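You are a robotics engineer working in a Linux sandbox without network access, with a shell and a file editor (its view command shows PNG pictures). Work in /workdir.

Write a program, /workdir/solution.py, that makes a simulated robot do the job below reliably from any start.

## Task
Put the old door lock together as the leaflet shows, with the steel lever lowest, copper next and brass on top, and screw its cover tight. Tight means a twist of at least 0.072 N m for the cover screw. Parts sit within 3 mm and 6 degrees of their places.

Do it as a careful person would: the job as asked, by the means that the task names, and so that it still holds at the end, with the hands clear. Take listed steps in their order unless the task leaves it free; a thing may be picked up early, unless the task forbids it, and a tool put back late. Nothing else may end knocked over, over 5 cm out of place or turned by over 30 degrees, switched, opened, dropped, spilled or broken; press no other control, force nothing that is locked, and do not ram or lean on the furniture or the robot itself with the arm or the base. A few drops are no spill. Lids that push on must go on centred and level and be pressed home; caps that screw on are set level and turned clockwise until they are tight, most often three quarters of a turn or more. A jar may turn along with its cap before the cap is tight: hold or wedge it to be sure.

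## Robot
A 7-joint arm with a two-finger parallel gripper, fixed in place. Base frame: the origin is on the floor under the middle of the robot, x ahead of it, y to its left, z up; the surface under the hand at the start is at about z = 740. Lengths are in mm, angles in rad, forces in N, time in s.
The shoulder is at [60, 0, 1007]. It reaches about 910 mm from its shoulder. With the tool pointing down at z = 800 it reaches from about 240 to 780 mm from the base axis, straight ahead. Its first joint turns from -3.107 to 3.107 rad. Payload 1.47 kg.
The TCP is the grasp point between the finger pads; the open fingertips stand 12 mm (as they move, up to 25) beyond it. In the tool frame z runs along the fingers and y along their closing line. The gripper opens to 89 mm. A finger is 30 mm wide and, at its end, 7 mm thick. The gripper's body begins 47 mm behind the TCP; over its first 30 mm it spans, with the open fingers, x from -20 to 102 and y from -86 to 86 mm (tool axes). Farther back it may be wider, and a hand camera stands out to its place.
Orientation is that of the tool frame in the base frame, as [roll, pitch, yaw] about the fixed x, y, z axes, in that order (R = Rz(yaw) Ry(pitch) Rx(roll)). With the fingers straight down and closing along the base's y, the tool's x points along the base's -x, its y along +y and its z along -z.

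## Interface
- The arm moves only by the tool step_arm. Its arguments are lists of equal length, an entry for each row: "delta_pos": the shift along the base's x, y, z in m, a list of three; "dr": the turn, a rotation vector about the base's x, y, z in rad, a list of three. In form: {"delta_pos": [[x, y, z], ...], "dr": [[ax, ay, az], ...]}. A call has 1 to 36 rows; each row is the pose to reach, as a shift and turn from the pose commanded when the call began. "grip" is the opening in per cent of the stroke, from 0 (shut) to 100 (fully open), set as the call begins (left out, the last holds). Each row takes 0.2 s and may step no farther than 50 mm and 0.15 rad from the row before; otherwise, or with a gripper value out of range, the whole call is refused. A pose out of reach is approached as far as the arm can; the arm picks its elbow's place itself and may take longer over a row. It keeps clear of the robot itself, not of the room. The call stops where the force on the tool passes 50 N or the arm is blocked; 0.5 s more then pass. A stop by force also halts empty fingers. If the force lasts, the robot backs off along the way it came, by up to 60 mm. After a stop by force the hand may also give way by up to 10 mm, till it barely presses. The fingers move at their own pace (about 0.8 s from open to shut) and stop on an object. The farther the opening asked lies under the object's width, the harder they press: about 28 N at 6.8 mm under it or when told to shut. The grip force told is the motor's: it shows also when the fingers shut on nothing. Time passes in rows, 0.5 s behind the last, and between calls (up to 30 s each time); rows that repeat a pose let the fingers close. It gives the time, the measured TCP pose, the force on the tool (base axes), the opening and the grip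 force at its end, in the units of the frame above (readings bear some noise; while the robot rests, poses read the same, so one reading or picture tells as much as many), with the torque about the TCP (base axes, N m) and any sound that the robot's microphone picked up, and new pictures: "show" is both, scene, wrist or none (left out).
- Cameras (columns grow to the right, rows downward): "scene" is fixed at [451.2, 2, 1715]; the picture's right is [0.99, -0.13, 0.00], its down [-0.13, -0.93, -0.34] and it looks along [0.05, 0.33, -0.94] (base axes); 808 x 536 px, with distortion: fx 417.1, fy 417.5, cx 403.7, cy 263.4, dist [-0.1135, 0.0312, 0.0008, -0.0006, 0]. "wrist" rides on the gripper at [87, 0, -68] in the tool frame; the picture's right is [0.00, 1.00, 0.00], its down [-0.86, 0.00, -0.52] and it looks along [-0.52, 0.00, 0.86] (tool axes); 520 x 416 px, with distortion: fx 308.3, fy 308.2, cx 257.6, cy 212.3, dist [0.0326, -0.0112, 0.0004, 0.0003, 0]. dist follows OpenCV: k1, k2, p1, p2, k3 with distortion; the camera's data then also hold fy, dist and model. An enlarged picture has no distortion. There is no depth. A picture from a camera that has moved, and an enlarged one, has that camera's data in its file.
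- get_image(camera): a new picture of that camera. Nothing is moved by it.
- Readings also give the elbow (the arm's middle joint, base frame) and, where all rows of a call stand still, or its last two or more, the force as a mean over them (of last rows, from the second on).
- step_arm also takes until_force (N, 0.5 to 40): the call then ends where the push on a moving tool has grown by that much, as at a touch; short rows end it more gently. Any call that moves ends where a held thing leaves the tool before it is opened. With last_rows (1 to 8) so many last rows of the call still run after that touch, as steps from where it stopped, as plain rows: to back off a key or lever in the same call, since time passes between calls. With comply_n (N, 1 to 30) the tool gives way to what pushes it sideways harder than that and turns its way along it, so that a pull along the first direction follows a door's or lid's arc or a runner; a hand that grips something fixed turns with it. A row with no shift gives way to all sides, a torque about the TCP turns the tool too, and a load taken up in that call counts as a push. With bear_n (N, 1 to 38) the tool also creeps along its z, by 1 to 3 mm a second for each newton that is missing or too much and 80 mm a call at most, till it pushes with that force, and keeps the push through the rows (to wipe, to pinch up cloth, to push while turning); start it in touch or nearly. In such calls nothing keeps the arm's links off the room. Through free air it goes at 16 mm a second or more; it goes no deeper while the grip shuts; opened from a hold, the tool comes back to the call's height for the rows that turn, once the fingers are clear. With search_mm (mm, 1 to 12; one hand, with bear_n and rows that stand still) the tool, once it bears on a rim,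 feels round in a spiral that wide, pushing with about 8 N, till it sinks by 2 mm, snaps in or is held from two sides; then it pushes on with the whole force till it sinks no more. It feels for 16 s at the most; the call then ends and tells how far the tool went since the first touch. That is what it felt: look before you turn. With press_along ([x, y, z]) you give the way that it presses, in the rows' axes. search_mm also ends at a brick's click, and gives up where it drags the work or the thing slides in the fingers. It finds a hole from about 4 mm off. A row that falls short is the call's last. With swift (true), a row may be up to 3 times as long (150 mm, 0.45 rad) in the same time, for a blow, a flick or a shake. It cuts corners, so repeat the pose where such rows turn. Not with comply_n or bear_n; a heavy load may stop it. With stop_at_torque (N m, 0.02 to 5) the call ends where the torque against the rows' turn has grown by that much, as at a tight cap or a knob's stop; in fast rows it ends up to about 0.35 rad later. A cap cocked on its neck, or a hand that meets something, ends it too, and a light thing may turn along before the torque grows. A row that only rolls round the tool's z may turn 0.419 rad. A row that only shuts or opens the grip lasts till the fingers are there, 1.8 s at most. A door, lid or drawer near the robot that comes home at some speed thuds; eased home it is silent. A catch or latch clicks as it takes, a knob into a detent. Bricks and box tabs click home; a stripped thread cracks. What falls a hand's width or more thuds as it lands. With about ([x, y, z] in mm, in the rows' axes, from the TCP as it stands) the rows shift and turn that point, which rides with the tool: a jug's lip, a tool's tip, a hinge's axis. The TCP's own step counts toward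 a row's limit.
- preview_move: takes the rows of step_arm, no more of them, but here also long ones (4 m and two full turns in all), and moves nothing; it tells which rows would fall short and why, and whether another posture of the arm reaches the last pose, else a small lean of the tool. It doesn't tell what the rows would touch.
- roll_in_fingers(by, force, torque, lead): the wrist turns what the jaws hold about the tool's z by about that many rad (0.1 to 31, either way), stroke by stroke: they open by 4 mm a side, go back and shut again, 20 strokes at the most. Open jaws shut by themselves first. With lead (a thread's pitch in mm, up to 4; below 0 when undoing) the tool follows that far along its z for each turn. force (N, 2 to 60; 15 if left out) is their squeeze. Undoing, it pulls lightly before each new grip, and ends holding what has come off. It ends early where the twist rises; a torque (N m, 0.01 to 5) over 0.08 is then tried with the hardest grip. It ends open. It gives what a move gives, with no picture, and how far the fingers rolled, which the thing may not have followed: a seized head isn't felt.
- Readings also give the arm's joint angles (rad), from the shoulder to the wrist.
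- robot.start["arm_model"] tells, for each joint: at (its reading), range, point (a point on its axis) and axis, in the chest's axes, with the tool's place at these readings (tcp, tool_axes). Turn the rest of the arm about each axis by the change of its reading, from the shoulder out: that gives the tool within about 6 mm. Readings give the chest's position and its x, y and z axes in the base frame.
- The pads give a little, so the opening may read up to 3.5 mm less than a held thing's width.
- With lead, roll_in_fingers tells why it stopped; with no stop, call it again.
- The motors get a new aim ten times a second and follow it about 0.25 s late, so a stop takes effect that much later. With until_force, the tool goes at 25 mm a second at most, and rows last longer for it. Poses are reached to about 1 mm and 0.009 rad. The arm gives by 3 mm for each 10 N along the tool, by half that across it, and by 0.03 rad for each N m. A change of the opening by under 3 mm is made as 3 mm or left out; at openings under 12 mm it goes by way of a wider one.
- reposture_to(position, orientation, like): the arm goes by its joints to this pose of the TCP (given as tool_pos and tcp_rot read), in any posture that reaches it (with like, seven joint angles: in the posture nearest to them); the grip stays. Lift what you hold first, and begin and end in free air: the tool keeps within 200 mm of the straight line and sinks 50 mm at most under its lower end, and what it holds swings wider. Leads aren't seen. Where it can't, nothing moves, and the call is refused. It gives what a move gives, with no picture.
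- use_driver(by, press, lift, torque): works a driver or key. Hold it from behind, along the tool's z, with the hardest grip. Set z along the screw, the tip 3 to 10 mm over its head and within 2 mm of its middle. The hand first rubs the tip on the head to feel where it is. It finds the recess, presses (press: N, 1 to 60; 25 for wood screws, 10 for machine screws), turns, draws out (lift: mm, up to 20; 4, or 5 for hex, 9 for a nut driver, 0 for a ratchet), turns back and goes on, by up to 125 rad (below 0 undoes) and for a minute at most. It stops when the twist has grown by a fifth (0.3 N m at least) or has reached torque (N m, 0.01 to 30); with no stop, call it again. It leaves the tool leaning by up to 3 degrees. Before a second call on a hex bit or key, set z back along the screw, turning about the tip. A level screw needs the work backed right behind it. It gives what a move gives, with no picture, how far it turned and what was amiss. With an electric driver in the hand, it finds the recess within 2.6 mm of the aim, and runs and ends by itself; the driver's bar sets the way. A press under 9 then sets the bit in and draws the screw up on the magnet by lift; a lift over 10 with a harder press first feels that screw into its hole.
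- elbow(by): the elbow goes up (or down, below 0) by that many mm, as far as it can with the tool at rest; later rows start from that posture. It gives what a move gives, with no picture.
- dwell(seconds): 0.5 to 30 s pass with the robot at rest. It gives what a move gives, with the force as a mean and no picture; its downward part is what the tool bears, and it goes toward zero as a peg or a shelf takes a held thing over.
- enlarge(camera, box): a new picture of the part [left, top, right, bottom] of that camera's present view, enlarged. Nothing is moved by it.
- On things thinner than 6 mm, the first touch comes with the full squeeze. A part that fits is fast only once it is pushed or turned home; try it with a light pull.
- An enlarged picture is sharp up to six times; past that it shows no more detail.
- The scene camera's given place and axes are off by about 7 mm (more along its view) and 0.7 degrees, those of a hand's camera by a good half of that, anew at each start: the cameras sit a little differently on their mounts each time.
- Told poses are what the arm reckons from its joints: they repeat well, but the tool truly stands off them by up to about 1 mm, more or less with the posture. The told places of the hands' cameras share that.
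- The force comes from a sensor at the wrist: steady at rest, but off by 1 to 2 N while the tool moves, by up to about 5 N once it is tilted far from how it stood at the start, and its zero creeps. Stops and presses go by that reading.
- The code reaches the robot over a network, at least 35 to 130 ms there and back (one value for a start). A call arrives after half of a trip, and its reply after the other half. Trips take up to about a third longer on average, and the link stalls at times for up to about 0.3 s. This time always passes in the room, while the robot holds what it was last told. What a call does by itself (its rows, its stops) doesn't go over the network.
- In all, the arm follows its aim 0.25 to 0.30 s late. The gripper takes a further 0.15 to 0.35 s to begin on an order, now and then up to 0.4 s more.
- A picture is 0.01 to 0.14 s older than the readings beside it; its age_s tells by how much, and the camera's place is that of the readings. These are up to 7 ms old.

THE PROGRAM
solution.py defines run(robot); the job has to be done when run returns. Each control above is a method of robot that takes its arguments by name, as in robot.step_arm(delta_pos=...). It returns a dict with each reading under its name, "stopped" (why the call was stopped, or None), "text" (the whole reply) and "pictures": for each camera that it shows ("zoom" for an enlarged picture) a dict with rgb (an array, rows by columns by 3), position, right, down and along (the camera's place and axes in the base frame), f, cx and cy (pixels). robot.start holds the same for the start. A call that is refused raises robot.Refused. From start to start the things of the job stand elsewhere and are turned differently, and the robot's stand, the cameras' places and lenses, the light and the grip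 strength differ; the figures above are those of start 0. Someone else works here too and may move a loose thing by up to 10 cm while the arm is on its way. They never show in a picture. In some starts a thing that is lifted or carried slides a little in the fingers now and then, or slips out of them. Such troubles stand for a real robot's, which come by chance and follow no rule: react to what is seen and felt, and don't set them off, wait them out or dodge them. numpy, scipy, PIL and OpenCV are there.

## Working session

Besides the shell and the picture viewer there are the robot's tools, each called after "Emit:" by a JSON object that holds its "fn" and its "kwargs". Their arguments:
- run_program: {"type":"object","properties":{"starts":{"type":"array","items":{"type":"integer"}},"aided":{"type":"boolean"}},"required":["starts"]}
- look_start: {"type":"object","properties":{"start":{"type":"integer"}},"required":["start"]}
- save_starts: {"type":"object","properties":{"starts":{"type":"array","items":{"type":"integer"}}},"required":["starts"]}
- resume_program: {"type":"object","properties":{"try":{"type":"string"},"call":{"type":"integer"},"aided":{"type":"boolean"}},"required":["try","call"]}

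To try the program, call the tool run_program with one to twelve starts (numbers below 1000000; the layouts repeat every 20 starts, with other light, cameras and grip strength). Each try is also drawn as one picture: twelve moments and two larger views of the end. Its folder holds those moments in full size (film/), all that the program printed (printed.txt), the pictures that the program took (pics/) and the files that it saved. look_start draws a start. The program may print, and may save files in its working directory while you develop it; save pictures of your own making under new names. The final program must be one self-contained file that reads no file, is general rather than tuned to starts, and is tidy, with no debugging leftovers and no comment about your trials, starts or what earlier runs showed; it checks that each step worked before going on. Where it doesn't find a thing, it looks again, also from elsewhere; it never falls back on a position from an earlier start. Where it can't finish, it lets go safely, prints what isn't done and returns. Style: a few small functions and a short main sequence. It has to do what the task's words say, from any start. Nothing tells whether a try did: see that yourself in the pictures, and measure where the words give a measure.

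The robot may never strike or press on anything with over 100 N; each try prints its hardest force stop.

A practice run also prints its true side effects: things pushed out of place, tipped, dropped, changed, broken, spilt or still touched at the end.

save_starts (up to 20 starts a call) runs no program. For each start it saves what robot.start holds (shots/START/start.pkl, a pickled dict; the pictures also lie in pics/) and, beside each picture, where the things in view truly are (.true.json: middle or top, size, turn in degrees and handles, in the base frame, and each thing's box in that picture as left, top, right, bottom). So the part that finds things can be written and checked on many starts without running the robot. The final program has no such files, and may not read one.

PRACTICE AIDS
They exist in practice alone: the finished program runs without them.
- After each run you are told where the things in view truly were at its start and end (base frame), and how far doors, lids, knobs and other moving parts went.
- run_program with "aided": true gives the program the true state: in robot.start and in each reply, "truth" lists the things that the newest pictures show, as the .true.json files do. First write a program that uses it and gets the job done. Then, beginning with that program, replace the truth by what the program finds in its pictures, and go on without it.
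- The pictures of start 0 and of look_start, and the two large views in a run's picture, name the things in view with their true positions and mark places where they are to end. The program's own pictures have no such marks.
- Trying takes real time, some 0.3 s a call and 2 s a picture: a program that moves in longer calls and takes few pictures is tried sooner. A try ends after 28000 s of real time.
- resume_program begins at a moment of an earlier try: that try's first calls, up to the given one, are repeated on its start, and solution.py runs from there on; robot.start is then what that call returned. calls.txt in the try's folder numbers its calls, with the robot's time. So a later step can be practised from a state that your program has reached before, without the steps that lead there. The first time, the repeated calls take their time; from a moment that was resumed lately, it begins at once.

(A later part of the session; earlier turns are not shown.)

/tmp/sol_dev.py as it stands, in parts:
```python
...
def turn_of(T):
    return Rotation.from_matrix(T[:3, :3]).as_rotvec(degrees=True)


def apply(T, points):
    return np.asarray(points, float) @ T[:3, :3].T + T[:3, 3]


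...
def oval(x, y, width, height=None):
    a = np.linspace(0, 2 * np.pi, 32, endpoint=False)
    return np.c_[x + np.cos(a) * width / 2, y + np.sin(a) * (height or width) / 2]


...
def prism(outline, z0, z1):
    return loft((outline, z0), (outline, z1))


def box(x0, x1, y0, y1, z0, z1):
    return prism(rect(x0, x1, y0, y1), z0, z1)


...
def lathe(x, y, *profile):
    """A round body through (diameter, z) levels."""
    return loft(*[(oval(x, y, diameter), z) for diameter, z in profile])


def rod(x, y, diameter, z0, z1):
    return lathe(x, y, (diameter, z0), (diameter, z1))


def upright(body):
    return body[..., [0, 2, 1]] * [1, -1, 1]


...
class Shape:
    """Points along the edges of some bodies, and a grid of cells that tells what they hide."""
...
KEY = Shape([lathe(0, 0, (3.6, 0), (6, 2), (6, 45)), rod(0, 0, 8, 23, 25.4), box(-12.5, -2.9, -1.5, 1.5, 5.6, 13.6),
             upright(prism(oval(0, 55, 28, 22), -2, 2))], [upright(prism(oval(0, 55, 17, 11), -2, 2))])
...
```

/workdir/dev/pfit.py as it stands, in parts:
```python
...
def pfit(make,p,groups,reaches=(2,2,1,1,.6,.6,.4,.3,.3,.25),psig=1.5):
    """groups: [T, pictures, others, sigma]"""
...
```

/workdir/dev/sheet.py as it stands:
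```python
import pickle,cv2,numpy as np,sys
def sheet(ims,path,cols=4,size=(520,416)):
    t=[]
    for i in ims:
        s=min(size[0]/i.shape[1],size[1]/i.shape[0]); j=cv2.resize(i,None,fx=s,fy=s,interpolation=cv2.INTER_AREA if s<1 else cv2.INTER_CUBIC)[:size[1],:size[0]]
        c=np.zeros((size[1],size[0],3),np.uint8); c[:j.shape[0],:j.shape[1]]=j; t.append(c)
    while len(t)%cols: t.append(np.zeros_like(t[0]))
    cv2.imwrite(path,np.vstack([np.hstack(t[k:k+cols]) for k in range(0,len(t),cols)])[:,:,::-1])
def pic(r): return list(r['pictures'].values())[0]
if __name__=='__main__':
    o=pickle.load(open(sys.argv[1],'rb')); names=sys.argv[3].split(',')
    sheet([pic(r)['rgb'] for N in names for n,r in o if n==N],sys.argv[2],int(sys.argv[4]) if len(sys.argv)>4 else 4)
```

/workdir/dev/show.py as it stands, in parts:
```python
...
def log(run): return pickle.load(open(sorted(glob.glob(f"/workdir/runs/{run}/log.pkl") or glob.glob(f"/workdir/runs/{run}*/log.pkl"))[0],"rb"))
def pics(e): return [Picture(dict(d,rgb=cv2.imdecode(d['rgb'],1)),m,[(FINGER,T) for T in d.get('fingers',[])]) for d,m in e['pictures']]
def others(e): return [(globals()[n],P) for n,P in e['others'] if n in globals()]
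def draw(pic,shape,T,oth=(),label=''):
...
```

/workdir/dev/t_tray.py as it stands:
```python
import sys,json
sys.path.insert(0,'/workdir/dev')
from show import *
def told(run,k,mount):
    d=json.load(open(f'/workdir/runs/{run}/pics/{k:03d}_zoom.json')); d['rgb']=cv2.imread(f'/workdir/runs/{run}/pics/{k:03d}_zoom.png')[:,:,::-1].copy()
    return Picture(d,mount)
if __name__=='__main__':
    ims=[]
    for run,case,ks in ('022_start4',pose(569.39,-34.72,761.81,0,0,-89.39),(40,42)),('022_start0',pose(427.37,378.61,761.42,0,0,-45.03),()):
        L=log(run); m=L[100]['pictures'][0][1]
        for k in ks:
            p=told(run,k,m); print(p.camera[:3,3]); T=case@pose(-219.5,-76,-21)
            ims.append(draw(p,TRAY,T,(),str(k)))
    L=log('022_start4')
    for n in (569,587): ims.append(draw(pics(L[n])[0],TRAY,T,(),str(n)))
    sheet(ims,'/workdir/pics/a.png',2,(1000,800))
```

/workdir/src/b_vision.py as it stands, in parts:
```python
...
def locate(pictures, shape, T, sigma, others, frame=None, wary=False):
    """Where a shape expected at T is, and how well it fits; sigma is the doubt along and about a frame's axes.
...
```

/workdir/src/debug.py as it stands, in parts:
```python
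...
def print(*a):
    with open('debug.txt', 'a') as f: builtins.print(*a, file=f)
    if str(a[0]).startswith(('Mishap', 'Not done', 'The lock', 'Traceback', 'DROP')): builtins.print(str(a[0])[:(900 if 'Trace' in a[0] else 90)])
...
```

```bash
cd /workdir/dev; cat show.py mix.py pfit.py; python3 mix.py 2 027_start49:1642,1345 027_start40:834 027_start44:593
```

```text
"""show.py RUN n,n,n [cols] : overlays of logged fits"""
import sys,pickle,glob
sys.path.insert(0,'/workdir/dev')
exec(''.join(open(f'/workdir/src/{f}.py').read() for f in ('a_shapes','b_vision')))
from sheet import sheet
np.set_printoptions(precision=2,suppress=True,linewidth=200)
LEVER14,LEVER15,LEVER16=lever_shape(13.6,6.9),lever_shape(14.7,7.7),lever_shape(16,8.4)
def log(run): return pickle.load(open(sorted(glob.glob(f"/workdir/runs/{run}/log.pkl") or glob.glob(f"/workdir/runs/{run}*/log.pkl"))[0],"rb"))
def pics(e): return [Picture(dict(d,rgb=cv2.imdecode(d['rgb'],1)),m,[(FINGER,T) for T in d.get('fingers',[])]) for d,m in e['pictures']]
def others(e): return [(globals()[n],P) for n,P in e['others'] if n in globals()]
def draw(pic,shape,T,oth=(),label=''):
    gain=min(3,230/np.percentile(pic.rgb,99))
    im=cv2.resize(np.clip(pic.rgb*gain,0,255).astype(np.uint8),None,fx=2,fy=2,interpolation=cv2.INTER_CUBIC)
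    i=pic.outline(shape,T,oth); C=inv(pic.camera)@T
    if len(i):
        w=nearest_edges(pic,shape,i,C,.25)[2]
        for u,k in zip(pic.project(apply(C,shape.points[i])),w): cv2.circle(im,(int(round((u[0]*2+.5)*4)),int(round((u[1]*2+.5)*4))),7,(0,255,0) if k>.3 else (255,0,255),-1,cv2.LINE_AA,2)
    cv2.putText(im,label,(8,34),0,1.1,(255,255,0),2)
    return im
if __name__=='__main__':
    L=log(sys.argv[1]); ims=[]
    for n in eval('['+sys.argv[2]+']'):
        e=L[n]
        for p in pics(e): ims.append(draw(p,globals()[e['shape']],e['R'],others(e),f"{n} {e['shape']} {e['fit']:.2f}"))
    cols=int(sys.argv[3]) if len(sys.argv)>3 else 3; w=min(1040,2000//cols)
    sheet(ims,'/workdir/pics/a.png',cols,(w,w*4//5))
"""mix.py cols RUN:n,n RUN:n ... : overlays from several runs"""
from show import *
ims=[]
for a in sys.argv[2:]:
    run,ns=a.split(':'); L=log(run)
    for n in eval('['+ns+']'):
        e=L[n]; ims.append(draw(pics(e)[-1],globals()[e['shape']],e['R'],others(e),f"{n} {e['shape']} {e['fit']:.2f}"))
cols=int(sys.argv[1]); w=min(1040,2000//cols)
sheet(ims,'/workdir/pics/a.png',cols,(w,w*4//5))
"""fit the measures of a shape to logged pictures"""
import sys
sys.path.insert(0,'/workdir/dev')
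from show import *
from t_tray import told
def pfit(make,p,groups,reaches=(2,2,1,1,.6,.6,.4,.3,.3,.25),psig=1.5):
    """groups: [T, pictures, others, sigma]"""
    names=list(p); n=len(names); x=np.zeros(n+6*len(groups)); sig=np.r_[[psig]*n,np.concatenate([np.maximum(g[3],1e-3) for g in groups])]
    def shp(x): return make(**{k:p[k]+x[j] for j,k in enumerate(names)})
    for reach in reaches:
        S=shp(x); dP=[]
        for j in range(n):
            for e in (1e-3,-1e-3):
                y=x.copy(); y[j]+=e; Q=shp(y)
                if len(Q.points)==len(S.points): dP.append((Q.points-S.points)/e); break
            else: dP.append(0*S.points)
        H=np.diag(sig**-2.); g=-x/sig**2; st=[]; ims=[]
        for k,(T,P,oth,_) in enumerate(groups):
            F=pose(*apply(T,S.middle*0+groups[k][4]) if len(groups[k])>4 else T[:3,3]); a=n+6*k
            W=lambda v:F@pose(*v)@inv(F)@T
            for pic in P:
                i=pic.outline(S,W(x[a:a+6]),oth); C=lambda v:inv(pic.camera)@W(v)
                edge,across,clear,length=nearest_edges(pic,S,i,C(x[a:a+6]),reach)
                r=lambda v,Pt:((pic.project(apply(C(v),Pt))-edge)*across).sum(1)
                r0=r(x[a:a+6],S.points[i])
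                J=np.array([(r(x[a:a+6],S.points[i]+.01*d[i])-r0)/.01 for d in dP]+[(r(x[a:a+6]+d,S.points[i])-r0)/.01 for d in np.eye(6)*.01]).T
                cols=list(range(n))+list(range(a,a+6)); w=clear*length/(10*np.maximum(reach,norm(across,axis=1))**2)
                H[np.ix_(cols,cols)]+=J.T@(J*w[:,None]); g[cols]-=J.T@(w*r0); st.append(round(float(clear@length/length.sum()),2))
                if reach==reaches[-1]: ims.append(draw(pic,S,W(x[a:a+6]),oth,str(st[-1])))
        x+=np.linalg.solve(H,g)
    sd=np.sqrt(np.diag(inv(H)))
    print(st); print(', '.join(f'{k}={p[k]+x[j]:.2f}(±{sd[j]:.2f})' for j,k in enumerate(names))); print(x[n:].reshape(-1,6))
    return ims
```

View /workdir/pics/a.png

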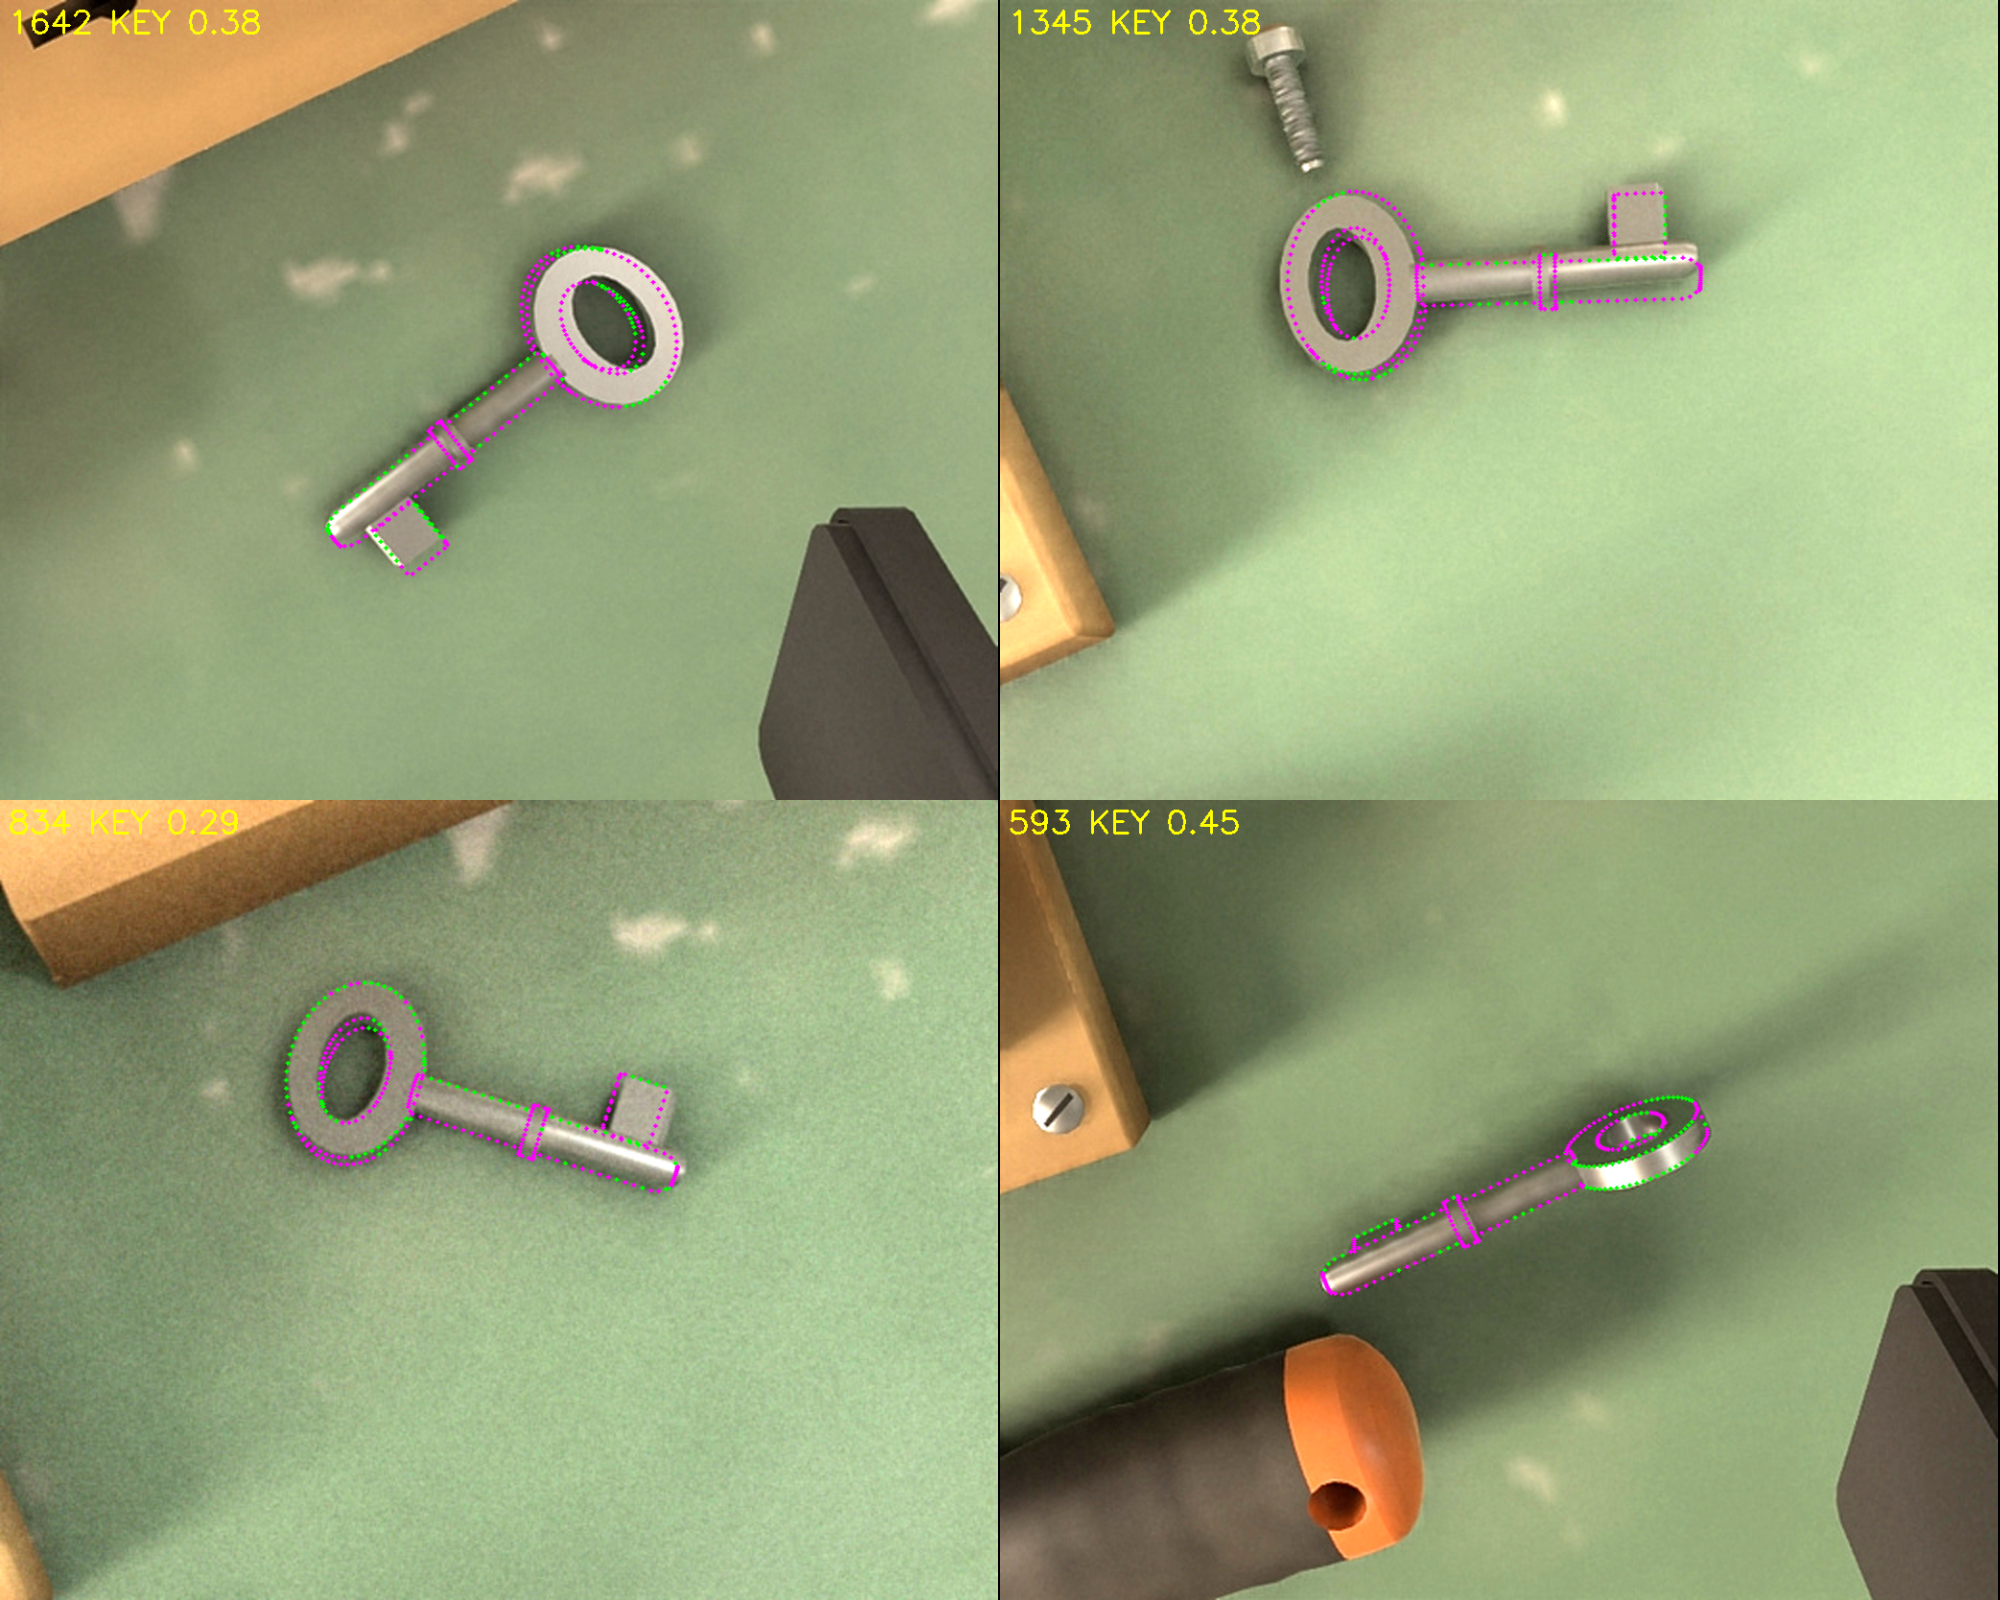

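```bash
cd /workdir/dev; cat > t_key2.py <<'E'
from show import *
ims=[]
for run,n in (('027_start49',1642),('027_start49',1345),('027_start40',834)):
    L=log(run); e=L[n]; P=pics(e)
    print(run,n,e['sigma'],e['fit'],e['wary'],[ (L[k]['sigma'][0],L[k]['sigma'][3],round(L[k]['fit'],2)) for k in range(n-8,n+1)])
    for p in P:
        ims.append(draw(p,KEY,e['R'],others(e),'both'))
    for p in P:
        T,f=locate([p],KEY,e['R'],np.array([2,2,.3,1,1,4]),others(e))
        print(round(f,2),apply(T,KEY.middle)-apply(e['R'],KEY.middle),turn_of(T@inv(e['R'])))
        ims.append(draw(p,KEY,T,others(e),'%.2f'%f))
ims=[im[150:700,200:887] for im in ims]
sheet(ims,'/workdir/pics/a.png',4,(500,400))
E
python3 t_key2.py
```

```text
027_start49 1642 [2.  2.  0.7 0.  0.  2. ] 0.37897452876473064 True [(8, 4, np.float64(0.25)), (8, 4, np.float64(0.38)), (8, 4, np.float64(0.35)), (np.int64(2), np.int64(2), np.float64(0.43)), (8, 0, np.float64(0.38)), (8, 0, np.float64(0.39)), (8, 0, np.float64(0.12)), (8, 0, np.float64(0.13)), (np.float64(2.0), np.float64(0.0), np.float64(0.38))]
0.44 [-0.13  0.01  0.02] [ 0.08 -0.34 -0.31]
0.45 [1.54 0.45 0.03] [-0.   -0.17 -3.51]
027_start49 1345 [2.  2.  0.7 0.  0.  2. ] 0.37776976772830484 True [(8, 4, np.float64(0.26)), (8, 4, np.float64(0.36)), (8, 4, np.float64(0.32)), (np.int64(2), np.int64(2), np.float64(0.39)), (8, 0, np.float64(0.33)), (8, 0, np.float64(0.36)), (8, 0, np.float64(0.17)), (8, 0, np.float64(0.19)), (np.float64(2.0), np.float64(0.0), np.float64(0.38))]
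0.36 [ 1.29  0.82 -0.02] [0.07 0.07 4.71]
0.37 [ 0.25  1.38 -0.01] [-0.22  0.29  2.45]
027_start40 834 [2.  2.  0.7 0.  0.  2. ] 0.29159546520404495 True [(8, 4, np.float64(0.2)), (8, 4, np.float64(0.27)), (8, 4, np.float64(0.28)), (np.int64(2), np.int64(2), np.float64(0.29)), (8, 0, np.float64(0.27)), (8, 0, np.float64(0.29)), (8, 0, np.float64(0.14)), (8, 0, np.float64(0.15)), (np.float64(2.0), np.float64(0.0), np.float64(0.29))]
0.29 [ 0.01 -0.25 -0.02] [-0.2   0.13  0.93]
0.3 [ 0.23 -0.17 -0.  ] [ 0.08  0.19 -0.38]
```

View /workdir/pics/a.png

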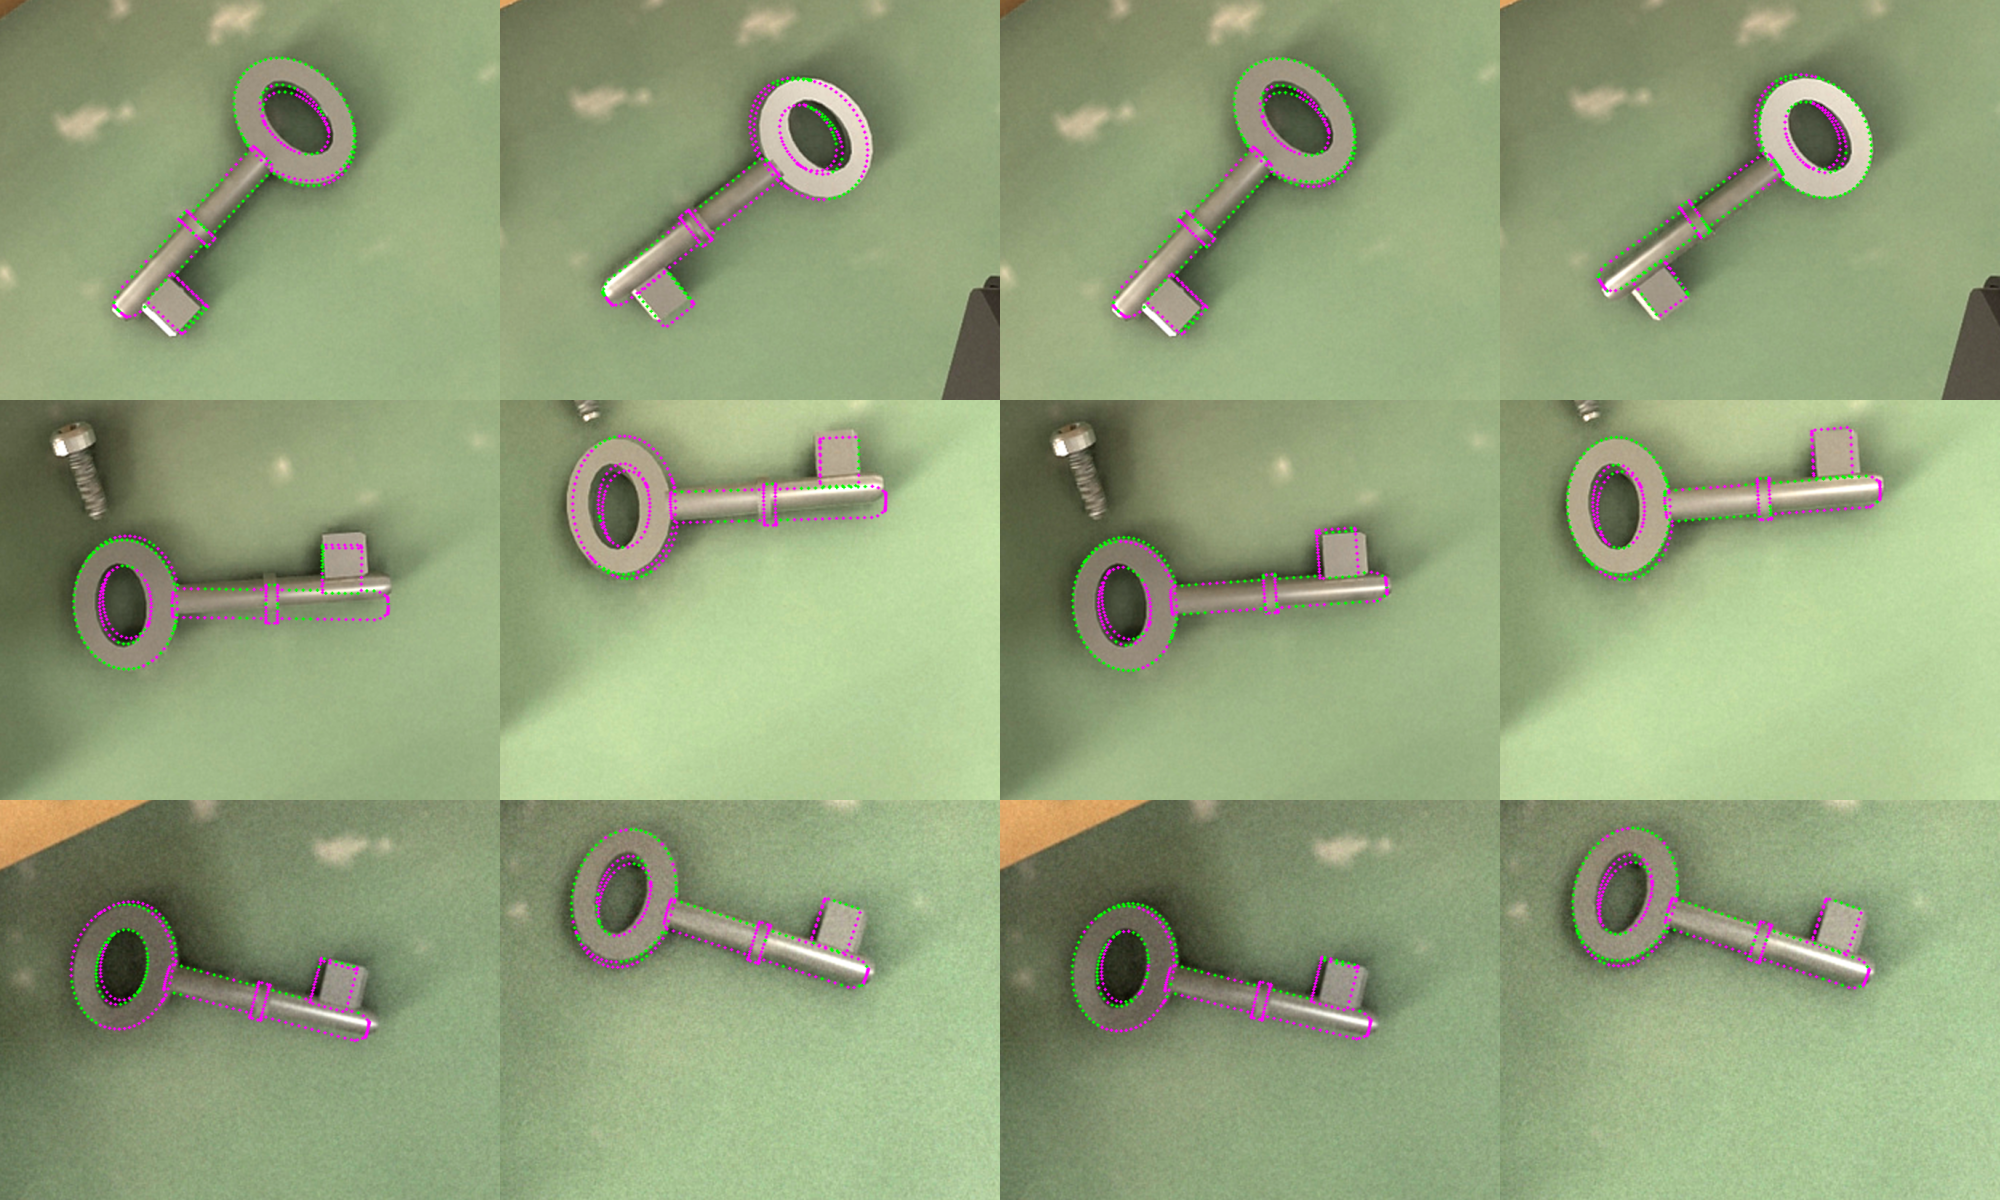

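```bash
cd /workdir/dev; cat > p_key2.py <<'E'
from pfit import *
def make(d,tip,c0,c1,cd,b0,b1,bl,bt,bz,bw,bh,hw,hh,t):
    return Shape([lathe(0,0,(3.6,tip),(d,tip+2),(d,45)),rod(0,0,cd,c0,c1),box(-bl,-2.9,-bt,bt,b0,b1),upright(prism(oval(0,55,bw,bh),-t,t))],[upright(prism(oval(0,bz,hw,hh),-t,t))])
groups=[]
for run,ns in (('027_start49',(1642,1345,1492,1066)),('027_start40',(834,)),('027_start44',(593,374))):
    L=log(run)
    for n in ns:
        e=L[n]
        for p in pics(e):
            T,f=locate([p],KEY,e['R'],np.array([2,2,.3,1,1,4]),others(e))
            groups.append([T,[p],others(e),np.array([1,1,.5,1,1,2]),np.zeros(3)+[0,0,33]])
p=dict(d=6,tip=-.7,c0=23,c1=25.4,cd=8,b0=4.8,b1=12.6,bl=12.5,bt=1.5,bz=55,bw=28,bh=22,hw=17,hh=11.8,t=2)
ims=pfit(make,p,groups,reaches=(1,.8,.6,.6,.4,.4,.3,.3,.25),psig=1)
ims=[im[150:700,200:887] for im in ims]
sheet(ims,'/workdir/pics/a.png',4,(500,400))
E
python3 p_key2.py
```

```text
Traceback (most recent call last):
  File "/workdir/dev/p_key2.py", line 13, in <module>
    ims=pfit(make,p,groups,reaches=(1,.8,.6,.6,.4,.4,.3,.3,.25),psig=1)
  File "/workdir/dev/pfit.py", line 18, in pfit
    for k,(T,P,oth,_) in enumerate(groups):
          ^^^^^^^^^^^
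ValueError: too many values to unpack (expected 4)
```

View /workdir/pics/a.png

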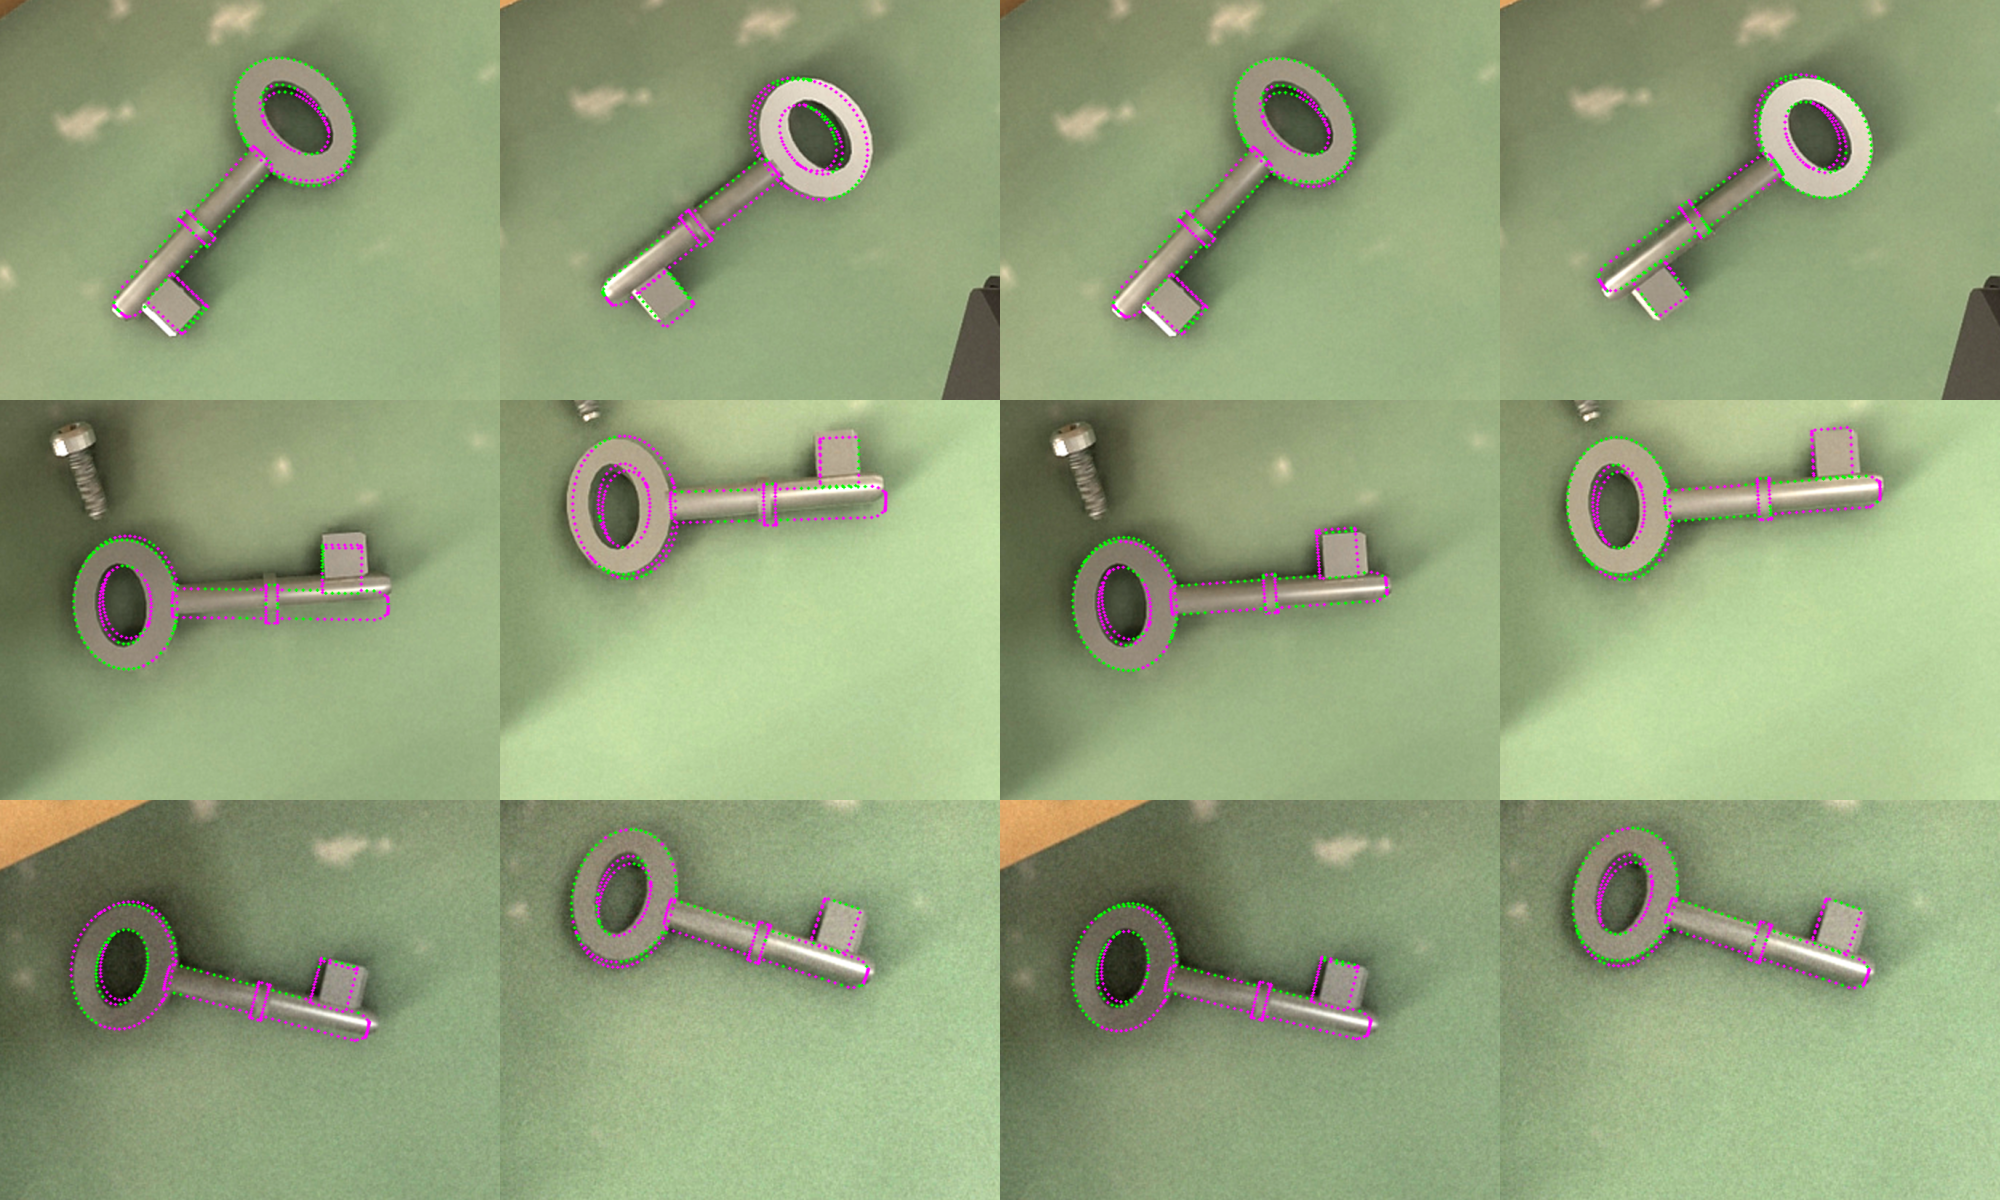

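```bash
cd /workdir/dev; sed -i 's/for k,(T,P,oth,_) in enumerate/for k,(T,P,oth,*_) in enumerate/' pfit.py; python3 p_key2.py
```

```text
[0.6, 0.61, 0.6, 0.65, 0.48, 0.48, 0.35, 0.49, 0.48, 0.5, 0.5, 0.43, 0.53, 0.48]
d=5.70(±0.09), tip=-0.82(±0.22), c0=22.91(±0.23), c1=25.55(±0.21), cd=7.97(±0.34), b0=3.87(±0.17), b1=12.73(±0.12), bl=11.95(±0.18), bt=1.13(±0.30), bz=55.97(±0.08), bw=27.66(±0.17), bh=22.11(±0.13), hw=17.50(±0.21), hh=10.86(±0.14), t=2.03(±0.06)
[[-0.17 -0.12  0.1   0.01 -0.65  0.46]
 [-0.04 -0.18 -0.22 -0.22 -0.4   0.12]
 [ 0.18 -0.09  0.03  0.14  0.57 -0.32]
 [ 0.11  0.12 -0.19  0.    0.24  0.35]
 [ 0.09 -0.13  0.07  0.13  0.42 -0.43]
 [ 0.2  -0.01 -0.05  0.17  0.26  0.2 ]
 [ 0.04  0.02 -0.01  0.16  0.03  0.03]
 [-0.11 -0.15  0.01 -0.03 -0.05 -0.11]
 [ 0.42 -0.54  0.15  0.5   0.42  0.46]
 [ 0.22 -0.05  0.02  0.09  0.04  0.65]
 [ 0.05  0.08  0.04  0.03  0.09 -0.06]
 [-0.03  0.07 -0.   -0.22 -0.32  0.01]
 [-0.04 -0.03  0.04 -0.04 -0.04 -0.05]
 [-0.11 -0.03 -0.02  0.14  0.15 -0.31]]
```

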